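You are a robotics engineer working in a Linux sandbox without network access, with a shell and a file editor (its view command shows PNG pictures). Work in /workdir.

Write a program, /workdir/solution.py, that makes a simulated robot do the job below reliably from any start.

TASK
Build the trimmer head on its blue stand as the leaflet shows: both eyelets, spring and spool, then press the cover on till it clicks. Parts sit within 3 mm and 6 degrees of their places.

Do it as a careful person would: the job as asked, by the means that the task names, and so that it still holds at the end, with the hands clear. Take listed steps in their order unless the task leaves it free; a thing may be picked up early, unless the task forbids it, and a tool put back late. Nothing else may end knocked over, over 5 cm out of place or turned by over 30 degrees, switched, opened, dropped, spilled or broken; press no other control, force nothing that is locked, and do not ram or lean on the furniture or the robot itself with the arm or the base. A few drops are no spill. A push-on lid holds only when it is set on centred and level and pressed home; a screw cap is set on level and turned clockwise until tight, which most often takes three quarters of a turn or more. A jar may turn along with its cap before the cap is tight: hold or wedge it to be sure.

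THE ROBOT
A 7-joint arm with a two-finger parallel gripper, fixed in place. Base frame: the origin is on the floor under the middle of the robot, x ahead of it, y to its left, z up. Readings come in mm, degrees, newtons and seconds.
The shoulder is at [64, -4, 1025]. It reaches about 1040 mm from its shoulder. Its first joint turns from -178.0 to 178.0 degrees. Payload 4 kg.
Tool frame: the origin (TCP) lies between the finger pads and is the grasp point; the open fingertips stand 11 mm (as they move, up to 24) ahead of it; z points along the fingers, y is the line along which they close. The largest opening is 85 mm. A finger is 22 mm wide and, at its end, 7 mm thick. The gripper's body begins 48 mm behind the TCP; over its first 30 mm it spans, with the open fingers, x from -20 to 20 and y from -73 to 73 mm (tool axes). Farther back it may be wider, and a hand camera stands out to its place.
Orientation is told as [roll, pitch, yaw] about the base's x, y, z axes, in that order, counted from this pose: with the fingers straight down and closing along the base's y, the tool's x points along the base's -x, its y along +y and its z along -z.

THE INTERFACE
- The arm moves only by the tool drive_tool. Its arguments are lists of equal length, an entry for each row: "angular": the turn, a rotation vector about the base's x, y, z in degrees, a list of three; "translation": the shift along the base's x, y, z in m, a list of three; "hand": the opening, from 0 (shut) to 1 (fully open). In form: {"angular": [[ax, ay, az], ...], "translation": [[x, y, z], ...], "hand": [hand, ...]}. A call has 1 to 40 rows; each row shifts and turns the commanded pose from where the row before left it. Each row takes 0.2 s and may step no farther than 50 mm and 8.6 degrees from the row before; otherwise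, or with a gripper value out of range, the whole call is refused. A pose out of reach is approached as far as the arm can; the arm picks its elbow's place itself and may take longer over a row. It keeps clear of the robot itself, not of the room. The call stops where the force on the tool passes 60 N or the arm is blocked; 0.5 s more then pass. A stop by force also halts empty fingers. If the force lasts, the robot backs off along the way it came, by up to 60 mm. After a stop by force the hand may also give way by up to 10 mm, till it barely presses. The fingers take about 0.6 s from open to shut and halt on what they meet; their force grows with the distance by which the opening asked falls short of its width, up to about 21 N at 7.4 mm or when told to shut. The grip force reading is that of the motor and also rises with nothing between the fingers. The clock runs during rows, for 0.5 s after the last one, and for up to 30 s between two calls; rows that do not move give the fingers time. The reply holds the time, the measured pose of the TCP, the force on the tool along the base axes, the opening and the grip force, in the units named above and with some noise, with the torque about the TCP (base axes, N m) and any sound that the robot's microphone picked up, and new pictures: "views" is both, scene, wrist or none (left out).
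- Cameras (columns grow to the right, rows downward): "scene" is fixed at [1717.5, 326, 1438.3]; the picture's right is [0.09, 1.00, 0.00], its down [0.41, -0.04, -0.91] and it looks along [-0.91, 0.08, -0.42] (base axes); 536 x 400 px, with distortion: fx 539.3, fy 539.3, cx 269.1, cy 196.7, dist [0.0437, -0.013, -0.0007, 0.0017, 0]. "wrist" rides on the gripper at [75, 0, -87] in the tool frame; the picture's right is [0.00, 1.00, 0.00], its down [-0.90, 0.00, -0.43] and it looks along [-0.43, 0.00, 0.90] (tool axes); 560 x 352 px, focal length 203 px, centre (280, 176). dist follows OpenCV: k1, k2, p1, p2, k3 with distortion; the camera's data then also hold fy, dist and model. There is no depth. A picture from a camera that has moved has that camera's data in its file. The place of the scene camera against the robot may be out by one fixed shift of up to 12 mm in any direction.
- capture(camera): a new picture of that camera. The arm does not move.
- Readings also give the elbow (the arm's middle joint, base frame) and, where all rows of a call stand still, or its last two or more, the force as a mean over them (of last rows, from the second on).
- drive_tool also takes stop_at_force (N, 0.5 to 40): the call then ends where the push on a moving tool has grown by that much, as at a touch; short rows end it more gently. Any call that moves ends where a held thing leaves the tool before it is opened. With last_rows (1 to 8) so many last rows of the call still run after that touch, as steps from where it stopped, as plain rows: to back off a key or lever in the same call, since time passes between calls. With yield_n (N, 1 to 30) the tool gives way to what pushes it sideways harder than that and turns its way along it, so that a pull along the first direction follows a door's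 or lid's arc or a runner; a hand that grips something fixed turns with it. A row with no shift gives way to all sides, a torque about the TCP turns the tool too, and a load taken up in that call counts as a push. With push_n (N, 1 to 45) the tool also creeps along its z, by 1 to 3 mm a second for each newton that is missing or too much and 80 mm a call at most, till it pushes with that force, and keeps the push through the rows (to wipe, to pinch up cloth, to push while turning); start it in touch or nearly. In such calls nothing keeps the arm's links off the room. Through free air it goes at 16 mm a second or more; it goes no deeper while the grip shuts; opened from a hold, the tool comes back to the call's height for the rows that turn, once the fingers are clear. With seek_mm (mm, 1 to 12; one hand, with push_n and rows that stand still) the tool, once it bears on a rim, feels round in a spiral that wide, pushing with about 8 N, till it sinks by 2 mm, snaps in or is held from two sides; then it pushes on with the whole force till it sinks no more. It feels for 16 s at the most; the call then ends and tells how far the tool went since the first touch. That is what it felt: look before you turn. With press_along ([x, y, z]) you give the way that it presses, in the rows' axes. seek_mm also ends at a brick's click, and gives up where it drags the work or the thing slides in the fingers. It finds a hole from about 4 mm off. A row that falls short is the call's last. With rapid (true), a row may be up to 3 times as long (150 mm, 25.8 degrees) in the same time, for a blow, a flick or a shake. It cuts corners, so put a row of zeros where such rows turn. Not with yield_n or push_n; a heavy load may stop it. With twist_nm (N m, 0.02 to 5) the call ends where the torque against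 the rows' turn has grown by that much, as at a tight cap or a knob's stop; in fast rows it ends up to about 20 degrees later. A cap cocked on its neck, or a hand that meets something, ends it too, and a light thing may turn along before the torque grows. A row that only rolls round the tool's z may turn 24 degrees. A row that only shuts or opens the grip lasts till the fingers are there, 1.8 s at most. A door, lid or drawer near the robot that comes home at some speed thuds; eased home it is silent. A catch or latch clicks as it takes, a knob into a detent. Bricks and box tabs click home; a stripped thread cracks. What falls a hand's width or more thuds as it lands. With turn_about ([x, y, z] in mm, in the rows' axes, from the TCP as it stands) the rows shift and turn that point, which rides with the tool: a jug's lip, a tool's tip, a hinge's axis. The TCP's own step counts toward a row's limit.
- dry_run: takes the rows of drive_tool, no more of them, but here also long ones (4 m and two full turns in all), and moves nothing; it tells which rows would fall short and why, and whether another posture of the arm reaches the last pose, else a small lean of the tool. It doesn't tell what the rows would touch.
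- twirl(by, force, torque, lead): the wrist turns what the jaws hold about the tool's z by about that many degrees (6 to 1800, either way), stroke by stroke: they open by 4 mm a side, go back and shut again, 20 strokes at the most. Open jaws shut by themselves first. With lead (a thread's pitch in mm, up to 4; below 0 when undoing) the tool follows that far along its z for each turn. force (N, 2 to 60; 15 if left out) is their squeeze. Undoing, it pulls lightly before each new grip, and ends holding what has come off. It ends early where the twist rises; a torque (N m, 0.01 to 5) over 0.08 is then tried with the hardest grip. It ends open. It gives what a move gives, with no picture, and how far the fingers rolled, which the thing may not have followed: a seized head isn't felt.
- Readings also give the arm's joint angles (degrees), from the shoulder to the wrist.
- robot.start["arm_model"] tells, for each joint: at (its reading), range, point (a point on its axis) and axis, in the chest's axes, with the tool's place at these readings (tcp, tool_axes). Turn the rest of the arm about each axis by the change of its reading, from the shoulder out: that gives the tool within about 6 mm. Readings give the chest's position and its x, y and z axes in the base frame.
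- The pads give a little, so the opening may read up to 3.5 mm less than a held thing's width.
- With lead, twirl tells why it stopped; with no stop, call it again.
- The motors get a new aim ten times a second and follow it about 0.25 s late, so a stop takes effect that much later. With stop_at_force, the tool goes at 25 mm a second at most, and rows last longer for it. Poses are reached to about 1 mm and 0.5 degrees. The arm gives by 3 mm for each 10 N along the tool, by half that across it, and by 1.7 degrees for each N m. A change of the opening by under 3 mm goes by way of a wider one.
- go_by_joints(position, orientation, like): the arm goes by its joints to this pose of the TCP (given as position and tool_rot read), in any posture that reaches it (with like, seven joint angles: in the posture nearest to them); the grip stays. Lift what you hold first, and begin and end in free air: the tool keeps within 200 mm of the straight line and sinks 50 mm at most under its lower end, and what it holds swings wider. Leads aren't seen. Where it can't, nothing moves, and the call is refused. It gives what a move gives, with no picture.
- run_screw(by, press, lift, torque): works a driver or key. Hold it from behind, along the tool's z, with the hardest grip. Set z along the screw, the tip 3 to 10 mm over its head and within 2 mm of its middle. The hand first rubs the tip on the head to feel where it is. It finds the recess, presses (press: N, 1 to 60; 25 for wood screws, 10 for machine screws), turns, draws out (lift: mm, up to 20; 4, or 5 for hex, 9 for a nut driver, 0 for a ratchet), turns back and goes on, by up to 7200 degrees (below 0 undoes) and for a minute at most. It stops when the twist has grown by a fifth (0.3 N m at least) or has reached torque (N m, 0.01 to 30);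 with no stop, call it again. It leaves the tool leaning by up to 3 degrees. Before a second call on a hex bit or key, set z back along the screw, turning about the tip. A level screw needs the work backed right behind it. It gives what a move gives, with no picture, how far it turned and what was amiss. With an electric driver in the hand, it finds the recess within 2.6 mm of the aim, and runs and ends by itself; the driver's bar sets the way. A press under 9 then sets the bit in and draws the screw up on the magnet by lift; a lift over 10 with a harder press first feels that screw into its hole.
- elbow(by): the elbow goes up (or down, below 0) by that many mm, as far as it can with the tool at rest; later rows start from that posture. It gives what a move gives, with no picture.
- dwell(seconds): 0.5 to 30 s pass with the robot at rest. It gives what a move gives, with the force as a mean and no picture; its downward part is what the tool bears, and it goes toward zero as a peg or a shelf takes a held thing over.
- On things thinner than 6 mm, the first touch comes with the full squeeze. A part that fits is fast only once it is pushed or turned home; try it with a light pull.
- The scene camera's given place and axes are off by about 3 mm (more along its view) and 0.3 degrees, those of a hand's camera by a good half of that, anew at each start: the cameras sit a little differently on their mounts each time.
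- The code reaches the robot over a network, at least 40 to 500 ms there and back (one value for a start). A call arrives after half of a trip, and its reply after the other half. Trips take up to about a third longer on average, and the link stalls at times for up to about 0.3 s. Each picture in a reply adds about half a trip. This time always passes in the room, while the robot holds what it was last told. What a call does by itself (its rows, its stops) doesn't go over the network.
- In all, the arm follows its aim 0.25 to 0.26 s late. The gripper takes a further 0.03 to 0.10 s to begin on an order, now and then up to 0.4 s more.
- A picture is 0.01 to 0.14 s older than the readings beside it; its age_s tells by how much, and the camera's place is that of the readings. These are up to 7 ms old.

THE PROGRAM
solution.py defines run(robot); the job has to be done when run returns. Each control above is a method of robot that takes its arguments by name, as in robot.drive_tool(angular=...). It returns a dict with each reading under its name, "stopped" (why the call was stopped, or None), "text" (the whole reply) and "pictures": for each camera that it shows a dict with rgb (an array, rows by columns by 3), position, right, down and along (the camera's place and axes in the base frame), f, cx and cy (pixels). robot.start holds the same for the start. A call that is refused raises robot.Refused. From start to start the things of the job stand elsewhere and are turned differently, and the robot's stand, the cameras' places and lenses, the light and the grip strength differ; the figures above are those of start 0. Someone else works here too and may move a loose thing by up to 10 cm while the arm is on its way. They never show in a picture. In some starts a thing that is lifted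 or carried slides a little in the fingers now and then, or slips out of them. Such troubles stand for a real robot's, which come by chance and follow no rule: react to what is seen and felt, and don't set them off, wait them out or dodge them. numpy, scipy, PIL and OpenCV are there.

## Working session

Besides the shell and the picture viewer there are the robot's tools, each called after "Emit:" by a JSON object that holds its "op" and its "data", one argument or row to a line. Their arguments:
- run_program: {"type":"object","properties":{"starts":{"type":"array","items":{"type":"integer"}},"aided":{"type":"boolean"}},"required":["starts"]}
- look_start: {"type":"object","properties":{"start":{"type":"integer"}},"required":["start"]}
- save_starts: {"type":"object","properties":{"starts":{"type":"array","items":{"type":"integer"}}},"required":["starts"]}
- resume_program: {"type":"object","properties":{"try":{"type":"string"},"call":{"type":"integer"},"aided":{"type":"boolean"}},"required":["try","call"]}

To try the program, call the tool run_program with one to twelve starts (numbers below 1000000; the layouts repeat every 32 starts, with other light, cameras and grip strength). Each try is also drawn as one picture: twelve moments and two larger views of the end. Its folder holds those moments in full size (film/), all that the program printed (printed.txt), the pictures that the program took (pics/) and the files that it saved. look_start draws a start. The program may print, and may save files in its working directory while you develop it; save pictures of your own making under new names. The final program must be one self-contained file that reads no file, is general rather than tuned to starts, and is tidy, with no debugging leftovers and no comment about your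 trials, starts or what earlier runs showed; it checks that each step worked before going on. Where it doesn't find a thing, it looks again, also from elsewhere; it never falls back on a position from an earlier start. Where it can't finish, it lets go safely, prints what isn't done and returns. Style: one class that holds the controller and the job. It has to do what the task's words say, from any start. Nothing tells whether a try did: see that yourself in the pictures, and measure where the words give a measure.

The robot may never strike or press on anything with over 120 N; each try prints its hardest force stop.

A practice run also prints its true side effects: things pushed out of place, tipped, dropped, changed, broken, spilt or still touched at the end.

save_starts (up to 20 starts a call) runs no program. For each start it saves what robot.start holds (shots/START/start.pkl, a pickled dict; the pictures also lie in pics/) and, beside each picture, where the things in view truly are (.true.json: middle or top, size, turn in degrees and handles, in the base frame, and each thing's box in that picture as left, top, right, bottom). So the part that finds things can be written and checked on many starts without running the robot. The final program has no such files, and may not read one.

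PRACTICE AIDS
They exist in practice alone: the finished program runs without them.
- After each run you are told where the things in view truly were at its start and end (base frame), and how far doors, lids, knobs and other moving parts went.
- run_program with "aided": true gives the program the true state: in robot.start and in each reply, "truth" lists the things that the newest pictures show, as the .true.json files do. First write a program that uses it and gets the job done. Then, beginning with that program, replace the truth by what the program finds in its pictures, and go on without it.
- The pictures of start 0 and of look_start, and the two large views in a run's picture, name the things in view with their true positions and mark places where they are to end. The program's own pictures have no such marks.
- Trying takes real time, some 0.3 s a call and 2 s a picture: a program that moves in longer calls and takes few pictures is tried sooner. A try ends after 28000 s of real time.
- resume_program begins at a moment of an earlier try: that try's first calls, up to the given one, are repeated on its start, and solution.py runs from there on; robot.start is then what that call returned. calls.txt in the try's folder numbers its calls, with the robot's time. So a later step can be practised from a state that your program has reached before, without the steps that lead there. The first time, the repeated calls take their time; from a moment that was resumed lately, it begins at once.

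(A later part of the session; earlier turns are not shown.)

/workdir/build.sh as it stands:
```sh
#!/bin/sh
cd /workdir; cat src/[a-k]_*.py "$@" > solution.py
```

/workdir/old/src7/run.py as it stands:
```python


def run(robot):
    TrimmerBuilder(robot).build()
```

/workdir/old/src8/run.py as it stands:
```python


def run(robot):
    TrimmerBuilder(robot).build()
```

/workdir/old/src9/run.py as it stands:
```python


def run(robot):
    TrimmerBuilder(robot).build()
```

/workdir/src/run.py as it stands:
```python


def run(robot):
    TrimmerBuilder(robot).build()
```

```bash
cd /workdir; for s in 7 39; do echo == $s; awk '/Planted/{f=1} f' runs/043_start$s/trace.txt | grep "take\|Setb\|Plant\|held\|stop\|last"  | sed 's/\[ */[/g; s/  */ /g; s/^ //; s/stopped in row \([0-9]*\): the force on the tool changed.*/touch r\1/; s/ rel .*//' | cut -c1-110 | head -22; done
```

```text
== 7
Planted spring
#23 c96 take spring slant 0 turn -165 d12 True [745.1 47. 824.2] y0.0 t0.0 ERR [0.1 2. -1.8] yaw -58.0 tilt0
#24 c100 last spring 0.93 [744.1 46. 826.2]
#24 c103 stop [746.3 46.1 843.8] F [0.9, -0.1, 1.1] w 36.0 touch r6
#24 c110 held w 22.0 [-1.1 0. 15.1] [745.1 47. 824.2] y0.0 t0.0 ERR [2.1 2. -32.8] yaw -57.0 tilt1
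#25 c116 stop [555.5 320.3 880.1] F [-0.3, -0.7, 0.9] w 22.0 touch r24
#28 c129 take eyelet slant 0 turn 90 d11 True [497.1 155.5 818.9] y25.9 t0.0 ERR [1.1 1.5 0.9] yaw -0.1 tilt0
#29 c133 last eyelet 0.74 [497.1 155.5 817.9]
#29 c137 held w 9.8 [-0. 0. 13.2] [497.1 155.5 817.7] y26.1 t0.0 ERR [-0.9 1.5 -39.3] yaw 0.1 tilt0
#29 c143 stop [745.4 47.7 835.2] F [0.0, 0.1, 0.6] w 9.8 touch r12
Planted eyelet
#30 c148 take eyelet slant 0 turn 90 d11 True [747.3 50.2 820.2] y93.2 t0.0 ERR [1.3 1.2 -1.8] yaw 0.2 tilt0
#31 c152 last eyelet 0.70 [747.3 50.2 821.2]
#31 c158 held w 10.1 [-0.7 0. 16.8] [747.3 50.1 821.4] y93.5 t0.0 ERR [1.3 1.1 -31.6] yaw 0.5 tilt1
#32 c170 stop [590.8 281.2 898.3] F [-0.2, 0.3, 0.6] w 10.1 touch r16
#35 c185 take eyelet slant 10 turn -90 d11 True [442.4 280.1 819.3] y173.7 t0.0 ERR [0.4 1.1 1.3] yaw -0.3 til
#36 c189 last eyelet -0.00 [441.4 281.1 815.3]
Setback: the eyelet is no longer where it was.
#48 c223 take eyelet slant 0 turn 90 d11 True [478.7 213.9 819.1] y172.8 t0.0 ERR [0.7 0.9 1.1] yaw -0.2 tilt0
#49 c227 last eyelet 0.70 [478.7 213.9 817.1]
#49 c231 held w 9.9 [-0.2 0. 14.8] [478.8 213.8 817.9] y172.8 t0.0 ERR [-0.2 0.8 -38.1] yaw -0.2 tilt1
#50 c243 stop [520.2 359.9 914.8] F [0.0, 0.4, 0.5] w 9.9 touch r5
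== 39
Planted spring
#23 c92 take spring slant 0 turn -165 d12 True [744.6 45. 824. ] y0.0 t0.0 ERR [-2.4 1. -2. ] yaw -58.0 tilt0
#24 c96 last spring 0.88 [743.6 44. 826. ]
#24 c100 stop [744.9 44.9 843.6] F [-0.2, -0.4, 0.2] w 36.1 touch r6
#24 c107 held w 22.1 [-0.8 0. 15.1] [744.6 45. 824. ] y0.0 t0.0 ERR [-0.4 -1. -33. ] yaw -57.0 tilt0
#25 c113 stop [554.5 319.3 880.1] F [-0.4, -0.2, -0.4] w 21.9 touch r25
#28 c126 take eyelet slant 0 turn 90 d11 True [494.9 155. 818. ] y26.9 t0.0 ERR [-1.1 1. 0. ] yaw 0.9 tilt0
#29 c130 last eyelet 0.70 [494.9 155. 817. ]
#29 c137 held w 9.9 [0.1 0. 13.9] [495. 155.2 817.2] y26.7 t0.0 ERR [-1. 1.2 -39.8] yaw 0.7 tilt0
#29 c149 stop [745.5 47.5 837.4] F [-0.6, 0.1, 1.6] w 9.9 touch r12
Planted eyelet
#30 c154 take eyelet slant 0 turn 90 d8 True [745.8 48.3 819.5] y91.7 t0.0 ERR [-1.2 0.3 -2.5] yaw -0.3 tilt0
#31 c158 last eyelet 0.70 [745.8 48.3 822.5]
#31 c166 held w 10.2 [0.3 0. 17.5] [745.6 48.2 821.5] y91.7 t0.0 ERR [0.6 0.2 -37.5] yaw -0.3 tilt3
#32 c173 stop [589.3 280.2 898.9] F [0.8, -1.4, 0.2] w 10.2 touch r17
#35 c190 take eyelet slant 10 turn 90 d11 True [440.4 279.7 818.1] y-5.4 t0.0 ERR [-1.6 0.7 0.1] yaw 0.6 tilt0
#36 c195 last eyelet 0.73 [440.4 278.7 819.1]
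#36 c207 held w 10.1 [-1.3 0. 15.7] [440.3 279.7 817.5] y-6.4 t0.0 ERR [-0.7 0.7 -38.5] yaw -0.4 tilt0
#37 c219 stop [522. 360.3 896.8] F [0.0, 1.0, 1.2] w 10.1 touch r18
```

```bash
cd /workdir; awk 'length>100{print FILENAME": "FNR}' src/[a-k]_*.py; rm -rf old/src10; cp -r src old/src10; ./build.sh src/run.py; python -c "import solution"; python -m pyflakes solution.py 2>&1 | head; wc solution.py; cp solution.py old/solution_044.py
```

```text
python3.13: No module named pyflakes
 1676 10020 87943 solution.py
```

Emit:
{"op": "run_program", "data": {
  "starts": [5008,5009,5010,5011,5012,5013,5014,5015,5016,5017]
}}

```text
start 5008: the program ran to its end; ended at 789 s after 411 calls; force stops 0; side effects: none; picture: runs/044_start5008/film.png
truly, at the start (base frame, mm): trimmer head stand middle [461.0, 270.0, 846.0], turned -13.0 degrees; line eyelet middle [799.0, 60.0, 813.0], turned 75.0 degrees; line eyelet middle [618.0, -40.0, 809.0], turned 177.0 degrees; feed spring middle [484.0, 80.0, 811.0], turned -163.0 degrees; line spool middle [675.0, 111.0, 835.0], turned -134.0 degrees; head cover middle [753.0, -53.0, 821.0], turned -143.0 degrees; trimmer head leaflet middle [191.0, 542.0, 933.0], turned -49.0 degrees
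truly, at the end (base frame, mm): trimmer head stand middle [461.0, 270.0, 846.0], turned -13.0 degrees; line eyelet middle [512.0, 258.0, 873.0], turned -13.0 degrees; line spool middle [461.0, 270.0, 881.0], turned -117.0 degrees; head cover middle [461.0, 270.0, 885.0], turned -13.0 degrees; trimmer head leaflet middle [191.0, 542.0, 933.0], turned -49.0 degrees; file handle middle [714.0, 345.0, 814.0], turned -48.0 degrees; filing kit lid middle [728.0, 300.0, 826.0], turned to -0.0 degrees (shut 0.0, open 120.0); filing kit pack middle [728.0, 300.0, 808.0], turned -47.0 degrees; tuning screwdriver middle [390.0, 644.0, 803.0], turned -50.0 degrees; round file middle [765.0, 324.0, 812.0], turned 133.0 degrees; round file middle [770.0, 329.0, 812.0], turned 133.0 degrees; flat file middle [780.0, 330.0, 817.0], turned -47.0 degrees; depth gauge middle [767.0, 252.0, 805.0], turned -45.0 degrees; left guide roller middle [780.0, 280.0, 809.0], turned to -36000.0 degrees (shut -36000.0, open 36000.0); roller guide middle [790.0, 269.0, 808.0], turned -47.0 degrees; blue head parts tray middle [681.0, 70.0, 810.0], turned -44.0 degrees
truly, parts that move: filing kit lid turns from 0 (shut) to 120 (open) degrees: -0 at the start, -0 to -0 on the way, -0 at the end; left guide roller turns from -36000 (shut) to 36000 (open) degrees: -36000 at the start, -36000 to -36000 on the way, -36000 at the end; right guide roller turns from -36000 (shut) to 36000 (open) degrees: -36000 at the start, -36000 to -36000 on the way, -36000 at the end
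Done: measuring the housing.
Done: eyelets.
Done: spring.
Done: spool.
Setback: the cover slipped out of the fingers.
Setback: the cover slipped out of the fingers.
Done: cover.

start 5009: the program ran to its end; ended at 570 s after 254 calls; force stops 0; side effects: none; picture: runs/044_start5009/film.png
truly, at the start (base frame, mm): trimmer head stand middle [578.0, 353.0, 846.0], turned -53.0 degrees; line eyelet middle [636.0, 90.0, 809.0], turned 5.0 degrees; line eyelet middle [678.0, 35.0, 809.0], turned 50.0 degrees; feed spring middle [905.0, 132.0, 811.0], turned 84.0 degrees; line spool middle [693.0, 225.0, 835.0], turned -122.0 degrees; head cover middle [824.0, 2.0, 821.0], turned -87.0 degrees; trimmer head leaflet middle [310.0, 533.0, 933.0], turned -46.0 degrees
truly, at the end (base frame, mm): trimmer head stand middle [578.0, 353.0, 846.0], turned -53.0 degrees; line eyelet middle [610.0, 312.0, 873.0], turned 127.0 degrees; line spool middle [578.0, 353.0, 881.0], turned -99.0 degrees; head cover middle [578.0, 353.0, 885.0], turned -53.0 degrees; file handle middle [784.0, 415.0, 814.0], turned -48.0 degrees; filing kit lid middle [799.0, 371.0, 826.0], turned to -0.0 degrees (shut 0.0, open 120.0); trimmer head leaflet middle [310.0, 533.0, 933.0], turned -46.0 degrees; filing kit pack middle [799.0, 371.0, 808.0], turned -47.0 degrees; round file middle [835.0, 395.0, 812.0], turned 133.0 degrees; round file middle [841.0, 400.0, 812.0], turned 133.0 degrees; flat file middle [851.0, 401.0, 817.0], turned -47.0 degrees; depth gauge middle [838.0, 322.0, 805.0], turned -45.0 degrees; left guide roller middle [851.0, 351.0, 809.0], turned to -36000.0 degrees (shut -36000.0, open 36000.0); roller guide middle [860.0, 340.0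, 808.0], turned -47.0 degrees; right guide roller middle [870.0, 330.0, 809.0], turned to -36000.0 degrees (shut -36000.0, open 36000.0); tuning screwdriver middle [460.0, 715.0, 803.0], turned -50.0 degrees
truly, parts that move: filing kit lid turns from 0 (shut) to 120 (open) degrees: -0 at the start, -0 to -0 on the way, -0 at the end; left guide roller turns from -36000 (shut) to 36000 (open) degrees: -36000 at the start, -36000 to -36000 on the way, -36000 at the end; right guide roller turns from -36000 (shut) to 36000 (open) degrees: -36000 at the start, -36000 to -36000 on the way, -36000 at the end
Done: measuring the housing.
Done: eyelets.
Done: spring.
Done: spool.
Done: cover.

start 5010: the program ran to its end; ended at 550 s after 288 calls; force stops 0; side effects: none; picture: runs/044_start5010/film.png
truly, at the start (base frame, mm): trimmer head stand middle [413.0, 319.0, 846.0], turned 152.0 degrees; line eyelet middle [614.0, 123.0, 813.0], turned 46.0 degrees; line eyelet middle [583.0, 58.0, 809.0], turned 111.0 degrees; feed spring middle [518.0, 118.0, 811.0], turned 64.0 degrees; line spool middle [557.0, 219.0, 835.0], turned -76.0 degrees; head cover middle [762.0, 81.0, 821.0], turned -24.0 degrees; blue head parts tray middle [640.0, 173.0, 810.0], turned -44.0 degrees; filing kit lid middle [692.0, 406.0, 826.0], turned to -0.0 degrees (shut 0.0, open 120.0); trimmer head leaflet middle [221.0, 583.0, 933.0], turned -48.0 degrees
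truly, at the end (base frame, mm): trimmer head stand middle [413.0, 319.0, 846.0], turned 152.0 degrees; line eyelet middle [460.0, 295.0, 873.0], turned 152.0 degrees; line spool middle [413.0, 319.0, 881.0], turned -45.0 degrees; head cover middle [413.0, 319.0, 885.0], turned -29.0 degrees; trimmer head leaflet middle [221.0, 583.0, 933.0], turned -48.0 degrees; filing kit lid middle [692.0, 406.0, 826.0], turned to -0.0 degrees (shut 0.0, open 120.0); file handle middle [678.0, 451.0, 814.0], turned -48.0 degrees; filing kit pack middle [693.0, 406.0, 808.0], turned -47.0 degrees; round file middle [729.0, 430.0, 812.0], turned 133.0 degrees; round file middle [735.0, 435.0, 812.0], turned 133.0 degrees; flat file middle [745.0, 436.0, 817.0], turned -47.0 degrees; depth gauge middle [732.0, 358.0, 805.0], turned -45.0 degrees; blue head parts tray middle [640.0, 173.0, 810.0], turned -44.0 degrees; roller guide middle [754.0, 376.0, 808.0], turned -47.0 degrees; tuning screwdriver middle [354.0, 751.0, 803.0], turned -50.0 degrees
truly, parts that move: filing kit lid turns from 0 (shut) to 120 (open) degrees: -0 at the start, -0 to -0 on the way, -0 at the end; left guide roller turns from -36000 (shut) to 36000 (open) degrees: -36000 at the start, -36000 to -36000 on the way, -36000 at the end; right guide roller turns from -36000 (shut) to 36000 (open) degrees: -36000 at the start, -36000 to -36000 on the way, -36000 at the end
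Done: measuring the housing.
Done: eyelets.
Done: spring.
Done: spool.
Done: cover.

start 5011: the program ran to its end; ended at 534 s after 312 calls; force stops 0; side effects: none; picture: runs/044_start5011/film.png
truly, at the start (base frame, mm): trimmer head stand middle [277.0, 524.0, 846.0], turned 163.0 degrees; line eyelet middle [441.0, 191.0, 809.0], turned 139.0 degrees; line eyelet middle [602.0, 370.0, 809.0], turned 180.0 degrees; feed spring middle [421.0, 231.0, 811.0], turned -142.0 degrees; line spool middle [484.0, 378.0, 835.0], turned -125.0 degrees; head cover middle [579.0, 219.0, 823.0], turned 153.0 degrees; blue head parts tray middle [498.0, 308.0, 810.0], turned -45.0 degrees
truly, at the end (base frame, mm): trimmer head stand middle [252.0, 471.0, 846.0], turned 162.0 degrees; line eyelet middle [202.0, 487.0, 873.0], turned 162.0 degrees; line eyelet middle [301.0, 455.0, 873.0], turned 162.0 degrees; line spool middle [252.0, 471.0, 881.0], turned -98.0 degrees; head cover middle [252.0, 471.0, 885.0], turned 162.0 degrees; filing kit lid middle [551.0, 547.0, 826.0], turned to -0.0 degrees (shut 0.0, open 120.0); file handle middle [537.0, 592.0, 814.0], turned -48.0 degrees; blue head parts tray middle [498.0, 308.0, 810.0], turned -45.0 degrees; filing kit pack middle [551.0, 548.0, 808.0], turned -47.0 degrees; depth gauge middle [590.0, 499.0, 805.0], turned -45.0 degrees; round file middle [588.0, 571.0, 812.0], turned 133.0 degrees; round file middle [593.0, 577.0, 812.0], turned 133.0 degrees; left guide roller middle [603.0, 527.0, 809.0], turned to -36000.0 degrees (shut -36000.0, open 36000.0); flat file middle [603.0, 578.0, 817.0], turned -47.0 degrees; roller guide middle [613.0, 517.0, 808.0], turned -47.0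 degrees; right guide roller middle [622.0, 507.0, 809.0], turned to -36000.0 degrees (shut -36000.0, open 36000.0)
truly, parts that move: filing kit lid turns from 0 (shut) to 120 (open) degrees: -0 at the start, -0 to -0 on the way, -0 at the end; right guide roller turns from -36000 (shut) to 36000 (open) degrees: -36000 at the start, -36000 to -36000 on the way, -36000 at the end; left guide roller turns from -36000 (shut) to 36000 (open) degrees: -36000 at the start, -36000 to -36000 on the way, -36000 at the end
Done: measuring the housing.
Done: eyelets.
Done: spring.
Done: spool.
Done: cover.

start 5012: the program ran to its end; ended at 546 s after 267 calls; force stops 0; side effects: none; picture: runs/044_start5012/film.png
truly, at the start (base frame, mm): trimmer head stand middle [514.0, 305.0, 846.0], turned -114.0 degrees; line eyelet middle [726.0, 25.0, 813.0], turned -109.0 degrees; line eyelet middle [759.0, -22.0, 813.0], turned 65.0 degrees; feed spring middle [640.0, 2.0, 811.0], turned -98.0 degrees; line spool middle [677.0, 159.0, 835.0], turned -134.0 degrees; head cover middle [870.0, 28.0, 821.0], turned 44.0 degrees; trimmer head leaflet middle [249.0, 593.0, 933.0], turned -50.0 degrees
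truly, at the end (base frame, mm): trimmer head stand middle [515.0, 305.0, 846.0], turned -114.0 degrees; line eyelet middle [536.0, 353.0, 873.0], turned -114.0 degrees; line spool middle [514.0, 306.0, 881.0], turned -112.0 degrees; head cover middle [515.0, 305.0, 885.0], turned 66.0 degrees; file handle middle [749.0, 380.0, 814.0], turned -48.0 degrees; filing kit lid middle [763.0, 335.0, 826.0], turned to -0.0 degrees (shut 0.0, open 120.0); filing kit pack middle [764.0, 335.0, 808.0], turned -47.0 degrees; round file middle [800.0, 359.0, 812.0], turned 133.0 degrees; round file middle [806.0, 365.0, 812.0], turned 133.0 degrees; flat file middle [816.0, 365.0, 817.0], turned -47.0 degrees; depth gauge middle [802.0, 287.0, 805.0], turned -45.0 degrees; left guide roller middle [815.0, 315.0, 809.0], turned to -36000.0 degrees (shut -36000.0, open 36000.0); trimmer head leaflet middle [249.0, 593.0, 933.0], turned -50.0 degrees; roller guide middle [825.0, 305.0, 808.0], turned -47.0 degrees; right guide roller middle [834.0, 295.0, 809.0], turned to -36000.0 degrees (shut -36000.0, open 36000.0); tuning screwdriver middle [425.0, 680.0, 803.0], turned -50.0 degrees
truly, parts that move: filing kit lid turns from 0 (shut) to 120 (open) degrees: -0 at the start, -0 to -0 on the way, -0 at the end; left guide roller turns from -36000 (shut) to 36000 (open) degrees: -36000 at the start, -36000 to -36000 on the way, -36000 at the end; right guide roller turns from -36000 (shut) to 36000 (open) degrees: -36000 at the start, -36000 to -36000 on the way, -36000 at the end
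Done: measuring the housing.
Done: eyelets.
Done: spring.
Done: spool.
Done: cover.

start 5013: the program ran to its end; ended at 575 s after 305 calls; force stops 0; side effects: none; picture: runs/044_start5013/film.png
truly, at the start (base frame, mm): trimmer head stand middle [460.0, 375.0, 846.0], turned 53.0 degrees; line eyelet middle [593.0, 55.0, 809.0], turned 5.0 degrees; line eyelet middle [521.0, 182.0, 813.0], turned -150.0 degrees; feed spring middle [464.0, 182.0, 811.0], turned 161.0 degrees; line spool middle [633.0, 225.0, 835.0], turned 161.0 degrees; head cover middle [759.0, 44.0, 819.0], turned -48.0 degrees; blue head parts tray middle [640.0, 166.0, 810.0], turned -45.0 degrees
truly, at the end (base frame, mm): trimmer head stand middle [425.0, 428.0, 846.0], turned 53.0 degrees; line eyelet middle [394.0, 386.0, 873.0], turned -126.0 degrees; line eyelet middle [456.0, 470.0, 873.0], turned -127.0 degrees; line spool middle [425.0, 427.0, 881.0], turned 135.0 degrees; head cover middle [425.0, 428.0, 885.0], turned 53.0 degrees; filing kit lid middle [692.0, 406.0, 826.0], turned to -0.0 degrees (shut 0.0, open 120.0); file handle middle [678.0, 451.0, 814.0], turned -48.0 degrees; filing kit pack middle [693.0, 406.0, 808.0], turned -47.0 degrees; round file middle [729.0, 430.0, 812.0], turned 133.0 degrees; round file middle [735.0, 435.0, 812.0], turned 133.0 degrees; flat file middle [745.0, 436.0, 817.0], turned -47.0 degrees; depth gauge middle [732.0, 358.0, 805.0], turned -45.0 degrees; left guide roller middle [745.0, 386.0, 809.0], turned to -36000.0 degrees (shut -36000.0, open 36000.0); roller guide middle [754.0, 376.0, 808.0], turned -47.0 degrees; right guide roller middle [764.0, 365.0, 809.0], turned to -36000.0 degrees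 (shut -36000.0, open 36000.0); blue head parts tray middle [640.0, 167.0, 810.0], turned -45.0 degrees
truly, parts that move: filing kit lid turns from 0 (shut) to 120 (open) degrees: -0 at the start, -0 to -0 on the way, -0 at the end; left guide roller turns from -36000 (shut) to 36000 (open) degrees: -36000 at the start, -36000 to -36000 on the way, -36000 at the end; right guide roller turns from -36000 (shut) to 36000 (open) degrees: -36000 at the start, -36000 to -36000 on the way, -36000 at the end
Done: measuring the housing.
Done: eyelets.
Done: spring.
Done: spool.
Done: cover.

start 5014: the program ran to its end; ended at 639 s after 354 calls; force stops 0; side effects: none; picture: runs/044_start5014/film.png
truly, at the start (base frame, mm): trimmer head stand middle [455.0, 337.0, 846.0], turned 133.0 degrees; line eyelet middle [652.0, 57.0, 813.0], turned 142.0 degrees; line eyelet middle [557.0, 280.0, 809.0], turned 82.0 degrees; feed spring middle [783.0, 191.0, 811.0], turned -60.0 degrees; line spool middle [604.0, 171.0, 835.0], turned 38.0 degrees; head cover middle [833.0, 85.0, 819.0], turned 172.0 degrees; blue head parts tray middle [675.0, 131.0, 810.0], turned -45.0 degrees
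truly, at the end (base frame, mm): trimmer head stand middle [455.0, 337.0, 846.0], turned 133.0 degrees; line eyelet middle [491.0, 299.0, 873.0], turned 133.0 degrees; line spool middle [455.0, 337.0, 881.0], turned 58.0 degrees; head cover middle [455.0, 337.0, 885.0], turned 134.0 degrees; file handle middle [714.0, 415.0, 814.0], turned -48.0 degrees; filing kit lid middle [728.0, 370.0, 826.0], turned to -0.0 degrees (shut 0.0, open 120.0); filing kit pack middle [728.0, 371.0, 808.0], turned -48.0 degrees; round file middle [765.0, 394.0, 812.0], turned 133.0 degrees; round file middle [770.0, 400.0, 812.0], turned 132.0 degrees; flat file middle [780.0, 401.0, 817.0], turned -48.0 degrees; trimmer head leaflet middle [207.0, 608.0, 933.0], turned -44.0 degrees; depth gauge middle [767.0, 322.0, 805.0], turned -45.0 degrees; roller guide middle [790.0, 340.0, 808.0], turned -48.0 degrees; tuning screwdriver middle [390.0, 715.0, 803.0], turned -50.0 degrees; blue head parts tray middle [675.0, 131.0, 810.0], turned -45.0 degrees
truly, parts that move: filing kit lid turns from 0 (shut) to 120 (open) degrees: -0 at the start, -0 to -0 on the way, -0 at the end; left guide roller turns from -36000 (shut) to 36000 (open) degrees: -36000 at the start, -36000 to -36000 on the way, -36000 at the end; right guide roller turns from -36000 (shut) to 36000 (open) degrees: -36000 at the start, -36000 to -36000 on the way, -36000 at the end
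Done: measuring the housing.
Done: eyelets.
Done: spring.
Setback: the spool slipped out of the fingers.
Setback: the spool slipped out of the fingers.
Done: spool.
Done: cover.

start 5015: the program ran to its end; ended at 534 s after 245 calls; force stops 0; side effects: none; picture: runs/044_start5015/film.png
truly, at the start (base frame, mm): trimmer head stand middle [494.0, 466.0, 846.0], turned -142.0 degrees; line eyelet middle [672.0, 214.0, 813.0], turned -51.0 degrees; line eyelet middle [499.0, 303.0, 809.0], turned 58.0 degrees; feed spring middle [586.0, 233.0, 811.0], turned 27.0 degrees; line spool middle [641.0, 363.0, 835.0], turned -45.0 degrees; head cover middle [754.0, 247.0, 824.0], turned -45.0 degrees; trimmer head leaflet middle [259.0, 703.0, 933.0], turned -35.0 degrees
truly, at the end (base frame, mm): trimmer head stand middle [494.0, 466.0, 846.0], turned -142.0 degrees; line eyelet middle [534.0, 498.0, 873.0], turned 38.0 degrees; line eyelet middle [452.0, 434.0, 873.0], turned -142.0 degrees; line spool middle [494.0, 466.0, 881.0], turned -22.0 degrees; head cover middle [494.0, 466.0, 885.0], turned 38.0 degrees; trimmer head leaflet middle [259.0, 703.0, 933.0], turned -35.0 degrees; file handle middle [714.0, 557.0, 814.0], turned -48.0 degrees; filing kit lid middle [728.0, 512.0, 826.0], turned to -0.0 degrees (shut 0.0, open 120.0); filing kit pack middle [728.0, 512.0, 808.0], turned -47.0 degrees; round file middle [765.0, 536.0, 812.0], turned 133.0 degrees; round file middle [770.0, 541.0, 812.0], turned 133.0 degrees; flat file middle [780.0, 542.0, 817.0], turned -47.0 degrees; depth gauge middle [767.0, 464.0, 805.0], turned -45.0 degrees; left guide roller middle [780.0, 492.0, 809.0], turned to -36000.0 degrees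 (shut -36000.0, open 36000.0); blue head parts tray middle [682.0, 288.0, 810.0], turned -45.0 degrees; roller guide middle [789.0, 482.0, 808.0], turned -47.0 degrees
truly, parts that move: filing kit lid turns from 0 (shut) to 120 (open) degrees: -0 at the start, -0 to -0 on the way, -0 at the end; left guide roller turns from -36000 (shut) to 36000 (open) degrees: -36000 at the start, -36000 to -36000 on the way, -36000 at the end; right guide roller turns from -36000 (shut) to 36000 (open) degrees: -36000 at the start, -36000 to -36000 on the way, -36000 at the end
Done: measuring the housing.
Done: eyelets.
Done: spring.
Done: spool.
Done: cover.

start 5016: the program ran to its end; ended at 722 s after 373 calls; force stops 0; side effects: none; picture: runs/044_start5016/film.png
truly, at the start (base frame, mm): trimmer head stand middle [566.0, 453.0, 846.0], turned -46.0 degrees; line eyelet middle [601.0, 169.0, 809.0], turned 53.0 degrees; line eyelet middle [503.0, 320.0, 809.0], turned -85.0 degrees; feed spring middle [704.0, 158.0, 815.0], turned 136.0 degrees; line spool middle [651.0, 311.0, 835.0], turned 131.0 degrees; head cover middle [868.0, 207.0, 821.0], turned -113.0 degrees; blue head parts tray middle [711.0, 237.0, 810.0], turned -45.0 degrees
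truly, at the end (base frame, mm): trimmer head stand middle [546.0, 458.0, 846.0], turned -46.0 degrees; line eyelet middle [509.0, 496.0, 873.0], turned 134.0 degrees; line spool middle [546.0, 459.0, 881.0], turned 145.0 degrees; head cover middle [546.0, 458.0, 885.0], turned -46.0 degrees; file handle middle [749.0, 521.0, 814.0], turned -48.0 degrees; filing kit lid middle [763.0, 477.0, 826.0], turned to -0.0 degrees (shut 0.0, open 120.0); filing kit pack middle [763.0, 477.0, 808.0], turned -47.0 degrees; trimmer head leaflet middle [248.0, 703.0, 933.0], turned -40.0 degrees; round file middle [800.0, 501.0, 812.0], turned 133.0 degrees; round file middle [806.0, 506.0, 812.0], turned 133.0 degrees; flat file middle [815.0, 507.0, 817.0], turned -47.0 degrees; depth gauge middle [802.0, 428.0, 805.0], turned -45.0 degrees; blue head parts tray middle [711.0, 237.0, 810.0], turned -45.0 degrees; roller guide middle [825.0, 446.0, 808.0], turned -47.0 degrees; tuning screwdriver middle [425.0, 821.0, 803.0], turned -50.0 degrees
truly, parts that move: filing kit lid turns from 0 (shut) to 120 (open) degrees: -0 at the start, -0 to -0 on the way, -0 at the end; left guide roller turns from -36000 (shut) to 36000 (open) degrees: -36000 at the start, -36000 to -36000 on the way, -36000 at the end; right guide roller turns from -36000 (shut) to 36000 (open) degrees: -36000 at the start, -36000 to -36000 on the way, -36000 at the end
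Done: measuring the housing.
Setback: the eyelet is no longer where it was.
Done: eyelets.
Done: spring.
Done: spool.
Done: cover.

start 5017: the program ran to its end; ended at 637 s after 327 calls; force stops 0; side effects: none; picture: runs/044_start5017/film.png
truly, at the start (base frame, mm): trimmer head stand middle [509.0, 327.0, 846.0], turned -114.0 degrees; line eyelet middle [689.0, 328.0, 809.0], turned 4.0 degrees; line eyelet middle [711.0, 77.0, 813.0], turned 87.0 degrees; feed spring middle [632.0, 95.0, 811.0], turned -155.0 degrees; line spool middle [670.0, 207.0, 835.0], turned -89.0 degrees; head cover middle [779.0, 8.0, 820.0], turned -32.0 degrees
truly, at the end (base frame, mm): trimmer head stand middle [509.0, 327.0, 846.0], turned -114.0 degrees; line eyelet middle [530.0, 375.0, 873.0], turned 66.0 degrees; line spool middle [510.0, 327.0, 881.0], turned -68.0 degrees; head cover middle [509.0, 327.0, 885.0], turned 67.0 degrees; filing kit lid middle [799.0, 371.0, 826.0], turned to -0.0 degrees (shut 0.0, open 120.0); file handle middle [784.0, 415.0, 814.0], turned -48.0 degrees; filing kit pack middle [799.0, 371.0, 808.0], turned -47.0 degrees; blue head parts tray middle [746.0, 131.0, 810.0], turned -45.0 degrees; round file middle [835.0, 395.0, 812.0], turned 133.0 degrees; depth gauge middle [838.0, 322.0, 805.0], turned -45.0 degrees; round file middle [841.0, 400.0, 812.0], turned 133.0 degrees; flat file middle [851.0, 401.0, 817.0], turned -47.0 degrees; left guide roller middle [851.0, 351.0, 809.0], turned to -36000.0 degrees (shut -36000.0, open 36000.0); roller guide middle [860.0, 340.0, 808.0], turned -47.0 degrees; right guide roller middle [870.0, 330.0, 809.0], turned to -36000.0 degrees (shut -36000.0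, open 36000.0); flange nut middle [909.0, 202.0, 804.0], turned -45.0 degrees
truly, parts that move: filing kit lid turns from 0 (shut) to 120 (open) degrees: -0 at the start, -0 to -0 on the way, -0 at the end; left guide roller turns from -36000 (shut) to 36000 (open) degrees: -36000 at the start, -36000 to -36000 on the way, -36000 at the end; right guide roller turns from -36000 (shut) to 36000 (open) degrees: -36000 at the start, -36000 to -36000 on the way, -36000 at the end
Done: measuring the housing.
Done: eyelets.
Done: spring.
Done: spool.
Setback: the cover slipped out of the fingers.
Done: cover.
```

```bash
cd /workdir && cmp solution.py old/solution_044.py && python chk.py 044 5008:461,270 5009:578,353 5010:413,319 5011:252,471 5012:515,305 && cat chk.py
```

```text
import sys,glob,json,cv2,numpy as np
# chk.py run start:x,y ...  -> housing before the spool, before the cover, and at the end
run=sys.argv[1]; cols=[]
for a in sys.argv[2:]:
    st,xy=a.split(':'); P=np.array([*map(float,xy.split(',')),875.]); C=[]
    for f in sorted(glob.glob(f'runs/{run}_start{st}/pics/*_wrist.json')):
        c=json.load(open(f)); d=P-c['position']; z=d@c['along']
        if np.hypot(*d[:2])>110 or not 110<-d[2]<200: continue
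        u,v=280+c['f']*(d@c['right'])/z,176+c['f']*(d@c['down'])/z
        s=250/(140*c['f']/z); im=cv2.warpAffine(cv2.imread(f[:-4]+'png'),np.array([[s,0,125-u*s],[0,s,125-v*s]]),(250,250),flags=cv2.INTER_CUBIC)
        b,g,r=np.moveaxis(im[45:205,45:205].astype(float),2,0); m=np.maximum(np.maximum(r,g),b)+15
        red=((r-np.maximum(g,b))/m>.45)&((g-b)/m<.12); yel=(np.minimum(r,g)-b)/m>.35
        dark=(m<75).mean()
        C.append((f.split('/')[-1][:3],im,red.mean(),yel.mean(),np.hypot(*d[:2]),-d[2]))
    top=[c for c in C if c[4]<45 and c[5]<160]
    a=[c for c in top if c[2]>.45][-1]; later=[c for c in top if c[0]>a[0] and c[3]<.25]
    col=[a,later[-1] if later else a,C[-1]]
    cols.append(np.vstack([cv2.putText(c[1].copy(),f'{st}/{c[0]}',(3,14),0,.5,(0,255,0),1) for c in col]))
cv2.imwrite('v/a.png',np.hstack(cols))
```

View /workdir/v/a.png

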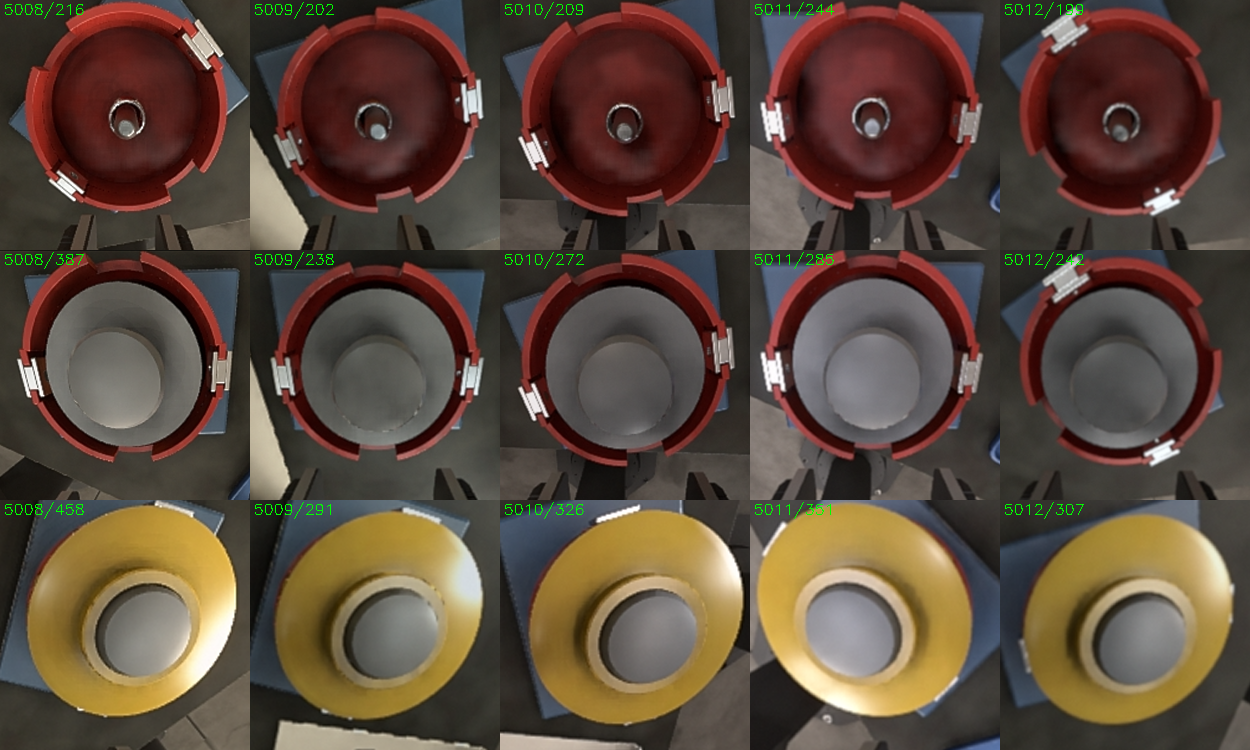

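```bash
cd /workdir && python chk.py 044 5013:425,428 5014:455,337 5015:494,466 5016:546,458 5017:509,327
```

```text
(no output)
```

View /workdir/v/a.png

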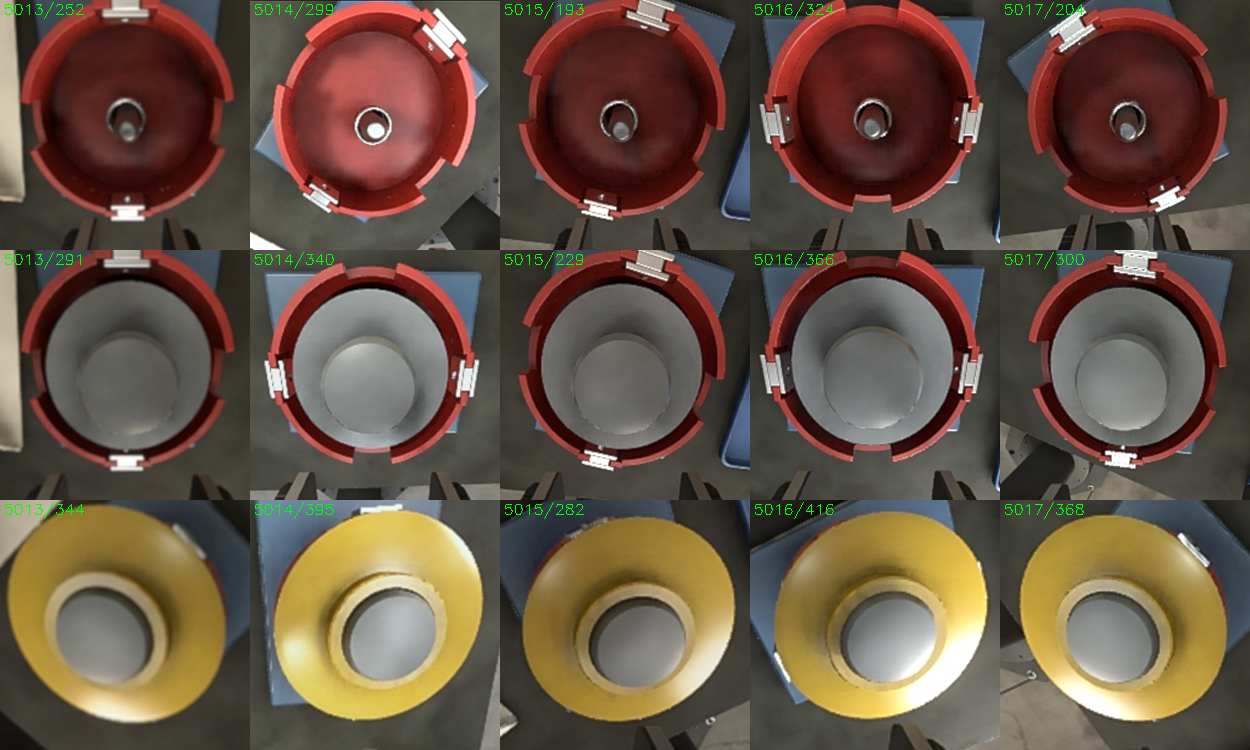

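```bash
cd /workdir && for s in 5011 5013; do echo == $s; ls runs/044_start$s; cat runs/044_start$s/printed.txt; head -c 1500 runs/044_start$s/calls.txt; done
```

```text
== 5011
calls.txt
film
film.png
pics
printed.txt
solution.py
Done: measuring the housing.
Done: eyelets.
Done: spring.
Done: spool.
Done: cover.
1 0.8 s drive_tool
2 4.4 s drive_tool
3 5.4 s drive_tool
4 6.3 s drive_tool
5 8.3 s drive_tool
6 9.3 s drive_tool
7 10.2 s drive_tool
8 12.0 s drive_tool
9 13.0 s drive_tool
10 13.9 s drive_tool
11 15.7 s drive_tool
12 16.7 s drive_tool
13 17.6 s drive_tool
14 20.1 s drive_tool
15 21.9 s drive_tool
16 48.4 s drive_tool
17 49.6 s drive_tool
18 50.4 s drive_tool
19 51.3 s drive_tool
20 52.3 s drive_tool
21 54.5 s drive_tool
22 55.5 s drive_tool
23 61.7 s drive_tool
24 63.5 s drive_tool
25 64.5 s drive_tool
26 65.5 s drive_tool
27 66.9 s drive_tool
28 67.9 s drive_tool
29 68.8 s drive_tool
30 70.0 s drive_tool
31 70.8 s drive_tool
32 71.8 s drive_tool
33 72.8 s drive_tool
34 74.4 s drive_tool
35 75.4 s drive_tool
36 81.4 s drive_tool
37 82.2 s drive_tool
38 83.0 s drive_tool
39 84.0 s drive_tool
40 86.4 s drive_tool
41 87.2 s drive_tool
42 88.2 s drive_tool
43 94.8 s drive_tool
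44 100.2 s drive_tool
45 101.1 s drive_tool
46 102.1 s drive_tool
47 103.1 s drive_tool
48 104.5 s drive_tool
49 105.5 s drive_tool
50 109.3 s drive_tool
51 110.1 s drive_tool
52 111.2 s drive_tool
53 114.4 s drive_tool
54 115.2 s drive_tool
55 116.1 s drive_tool
56 117.2 s drive_tool
57 120.2 s drive_tool
58 121.2 s drive_tool
59 122.2 s drive_tool
60 123.7 s drive_tool
61 124.7 s drive_tool
62 130.5 s drive_tool
63 131.3 s drive_tool
64 132.2 s drive_tool
65 133.3 s drive_tool
66 134.7 s drive_tool
67 135.6 s drive_tool
68 137.2 s drive_tool
69 138.0 s drive_tool
70 139.0 s drive_tool
71 140.0 s drive_t== 5013
calls.txt
film
film.png
pics
printed.txt
solution.py
Done: measuring the housing.
Done: eyelets.
Done: spring.
Done: spool.
Done: cover.
1 0.8 s drive_tool
2 4.7 s drive_tool
3 5.8 s drive_tool
4 6.9 s drive_tool
5 8.9 s drive_tool
6 10.0 s drive_tool
7 11.1 s drive_tool
8 13.0 s drive_tool
9 14.1 s drive_tool
10 15.3 s drive_tool
11 18.0 s drive_tool
12 19.1 s drive_tool
13 20.2 s drive_tool
14 22.1 s drive_tool
15 24.0 s drive_tool
16 47.5 s drive_tool
17 48.9 s drive_tool
18 49.8 s drive_tool
19 50.8 s drive_tool
20 52.1 s drive_tool
21 54.4 s drive_tool
22 55.5 s drive_tool
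23 63.5 s drive_tool
24 65.4 s drive_tool
25 66.5 s drive_tool
26 67.7 s drive_tool
27 69.2 s drive_tool
28 70.3 s drive_tool
29 72.6 s drive_tool
30 74.3 s drive_tool
31 75.4 s drive_tool
32 76.7 s drive_tool
33 78.3 s drive_tool
34 79.4 s drive_tool
35 87.9 s drive_tool
36 88.8 s drive_tool
37 90.0 s drive_tool
38 91.1 s drive_tool
39 93.0 s drive_tool
40 95.3 s drive_tool
41 96.7 s drive_tool
42 97.8 s drive_tool
43 98.9 s drive_tool
44 105.9 s drive_tool
45 108.7 s drive_tool
46 109.9 s drive_tool
47 110.8 s drive_tool
48 112.0 s drive_tool
49 113.1 s drive_tool
50 114.6 s drive_tool
51 115.7 s drive_tool
52 117.1 s drive_tool
53 120.8 s drive_tool
54 121.9 s drive_tool
55 122.8 s drive_tool
56 123.9 s drive_tool
57 125.3 s drive_tool
58 127.8 s drive_tool
59 128.8 s drive_tool
60 129.8 s drive_tool
61 133.7 s drive_tool
62 134.7 s drive_tool
63 135.6 s drive_tool
64 136.8 s drive_tool
65 138.1 s drive_tool
66 139.6 s drive_tool
67 140.7 s drive_tool
68 146.4 s drive_tool
69 147.3 s drive_tool
70 148.5 s drive_tool
71 150.2 s drive_
```

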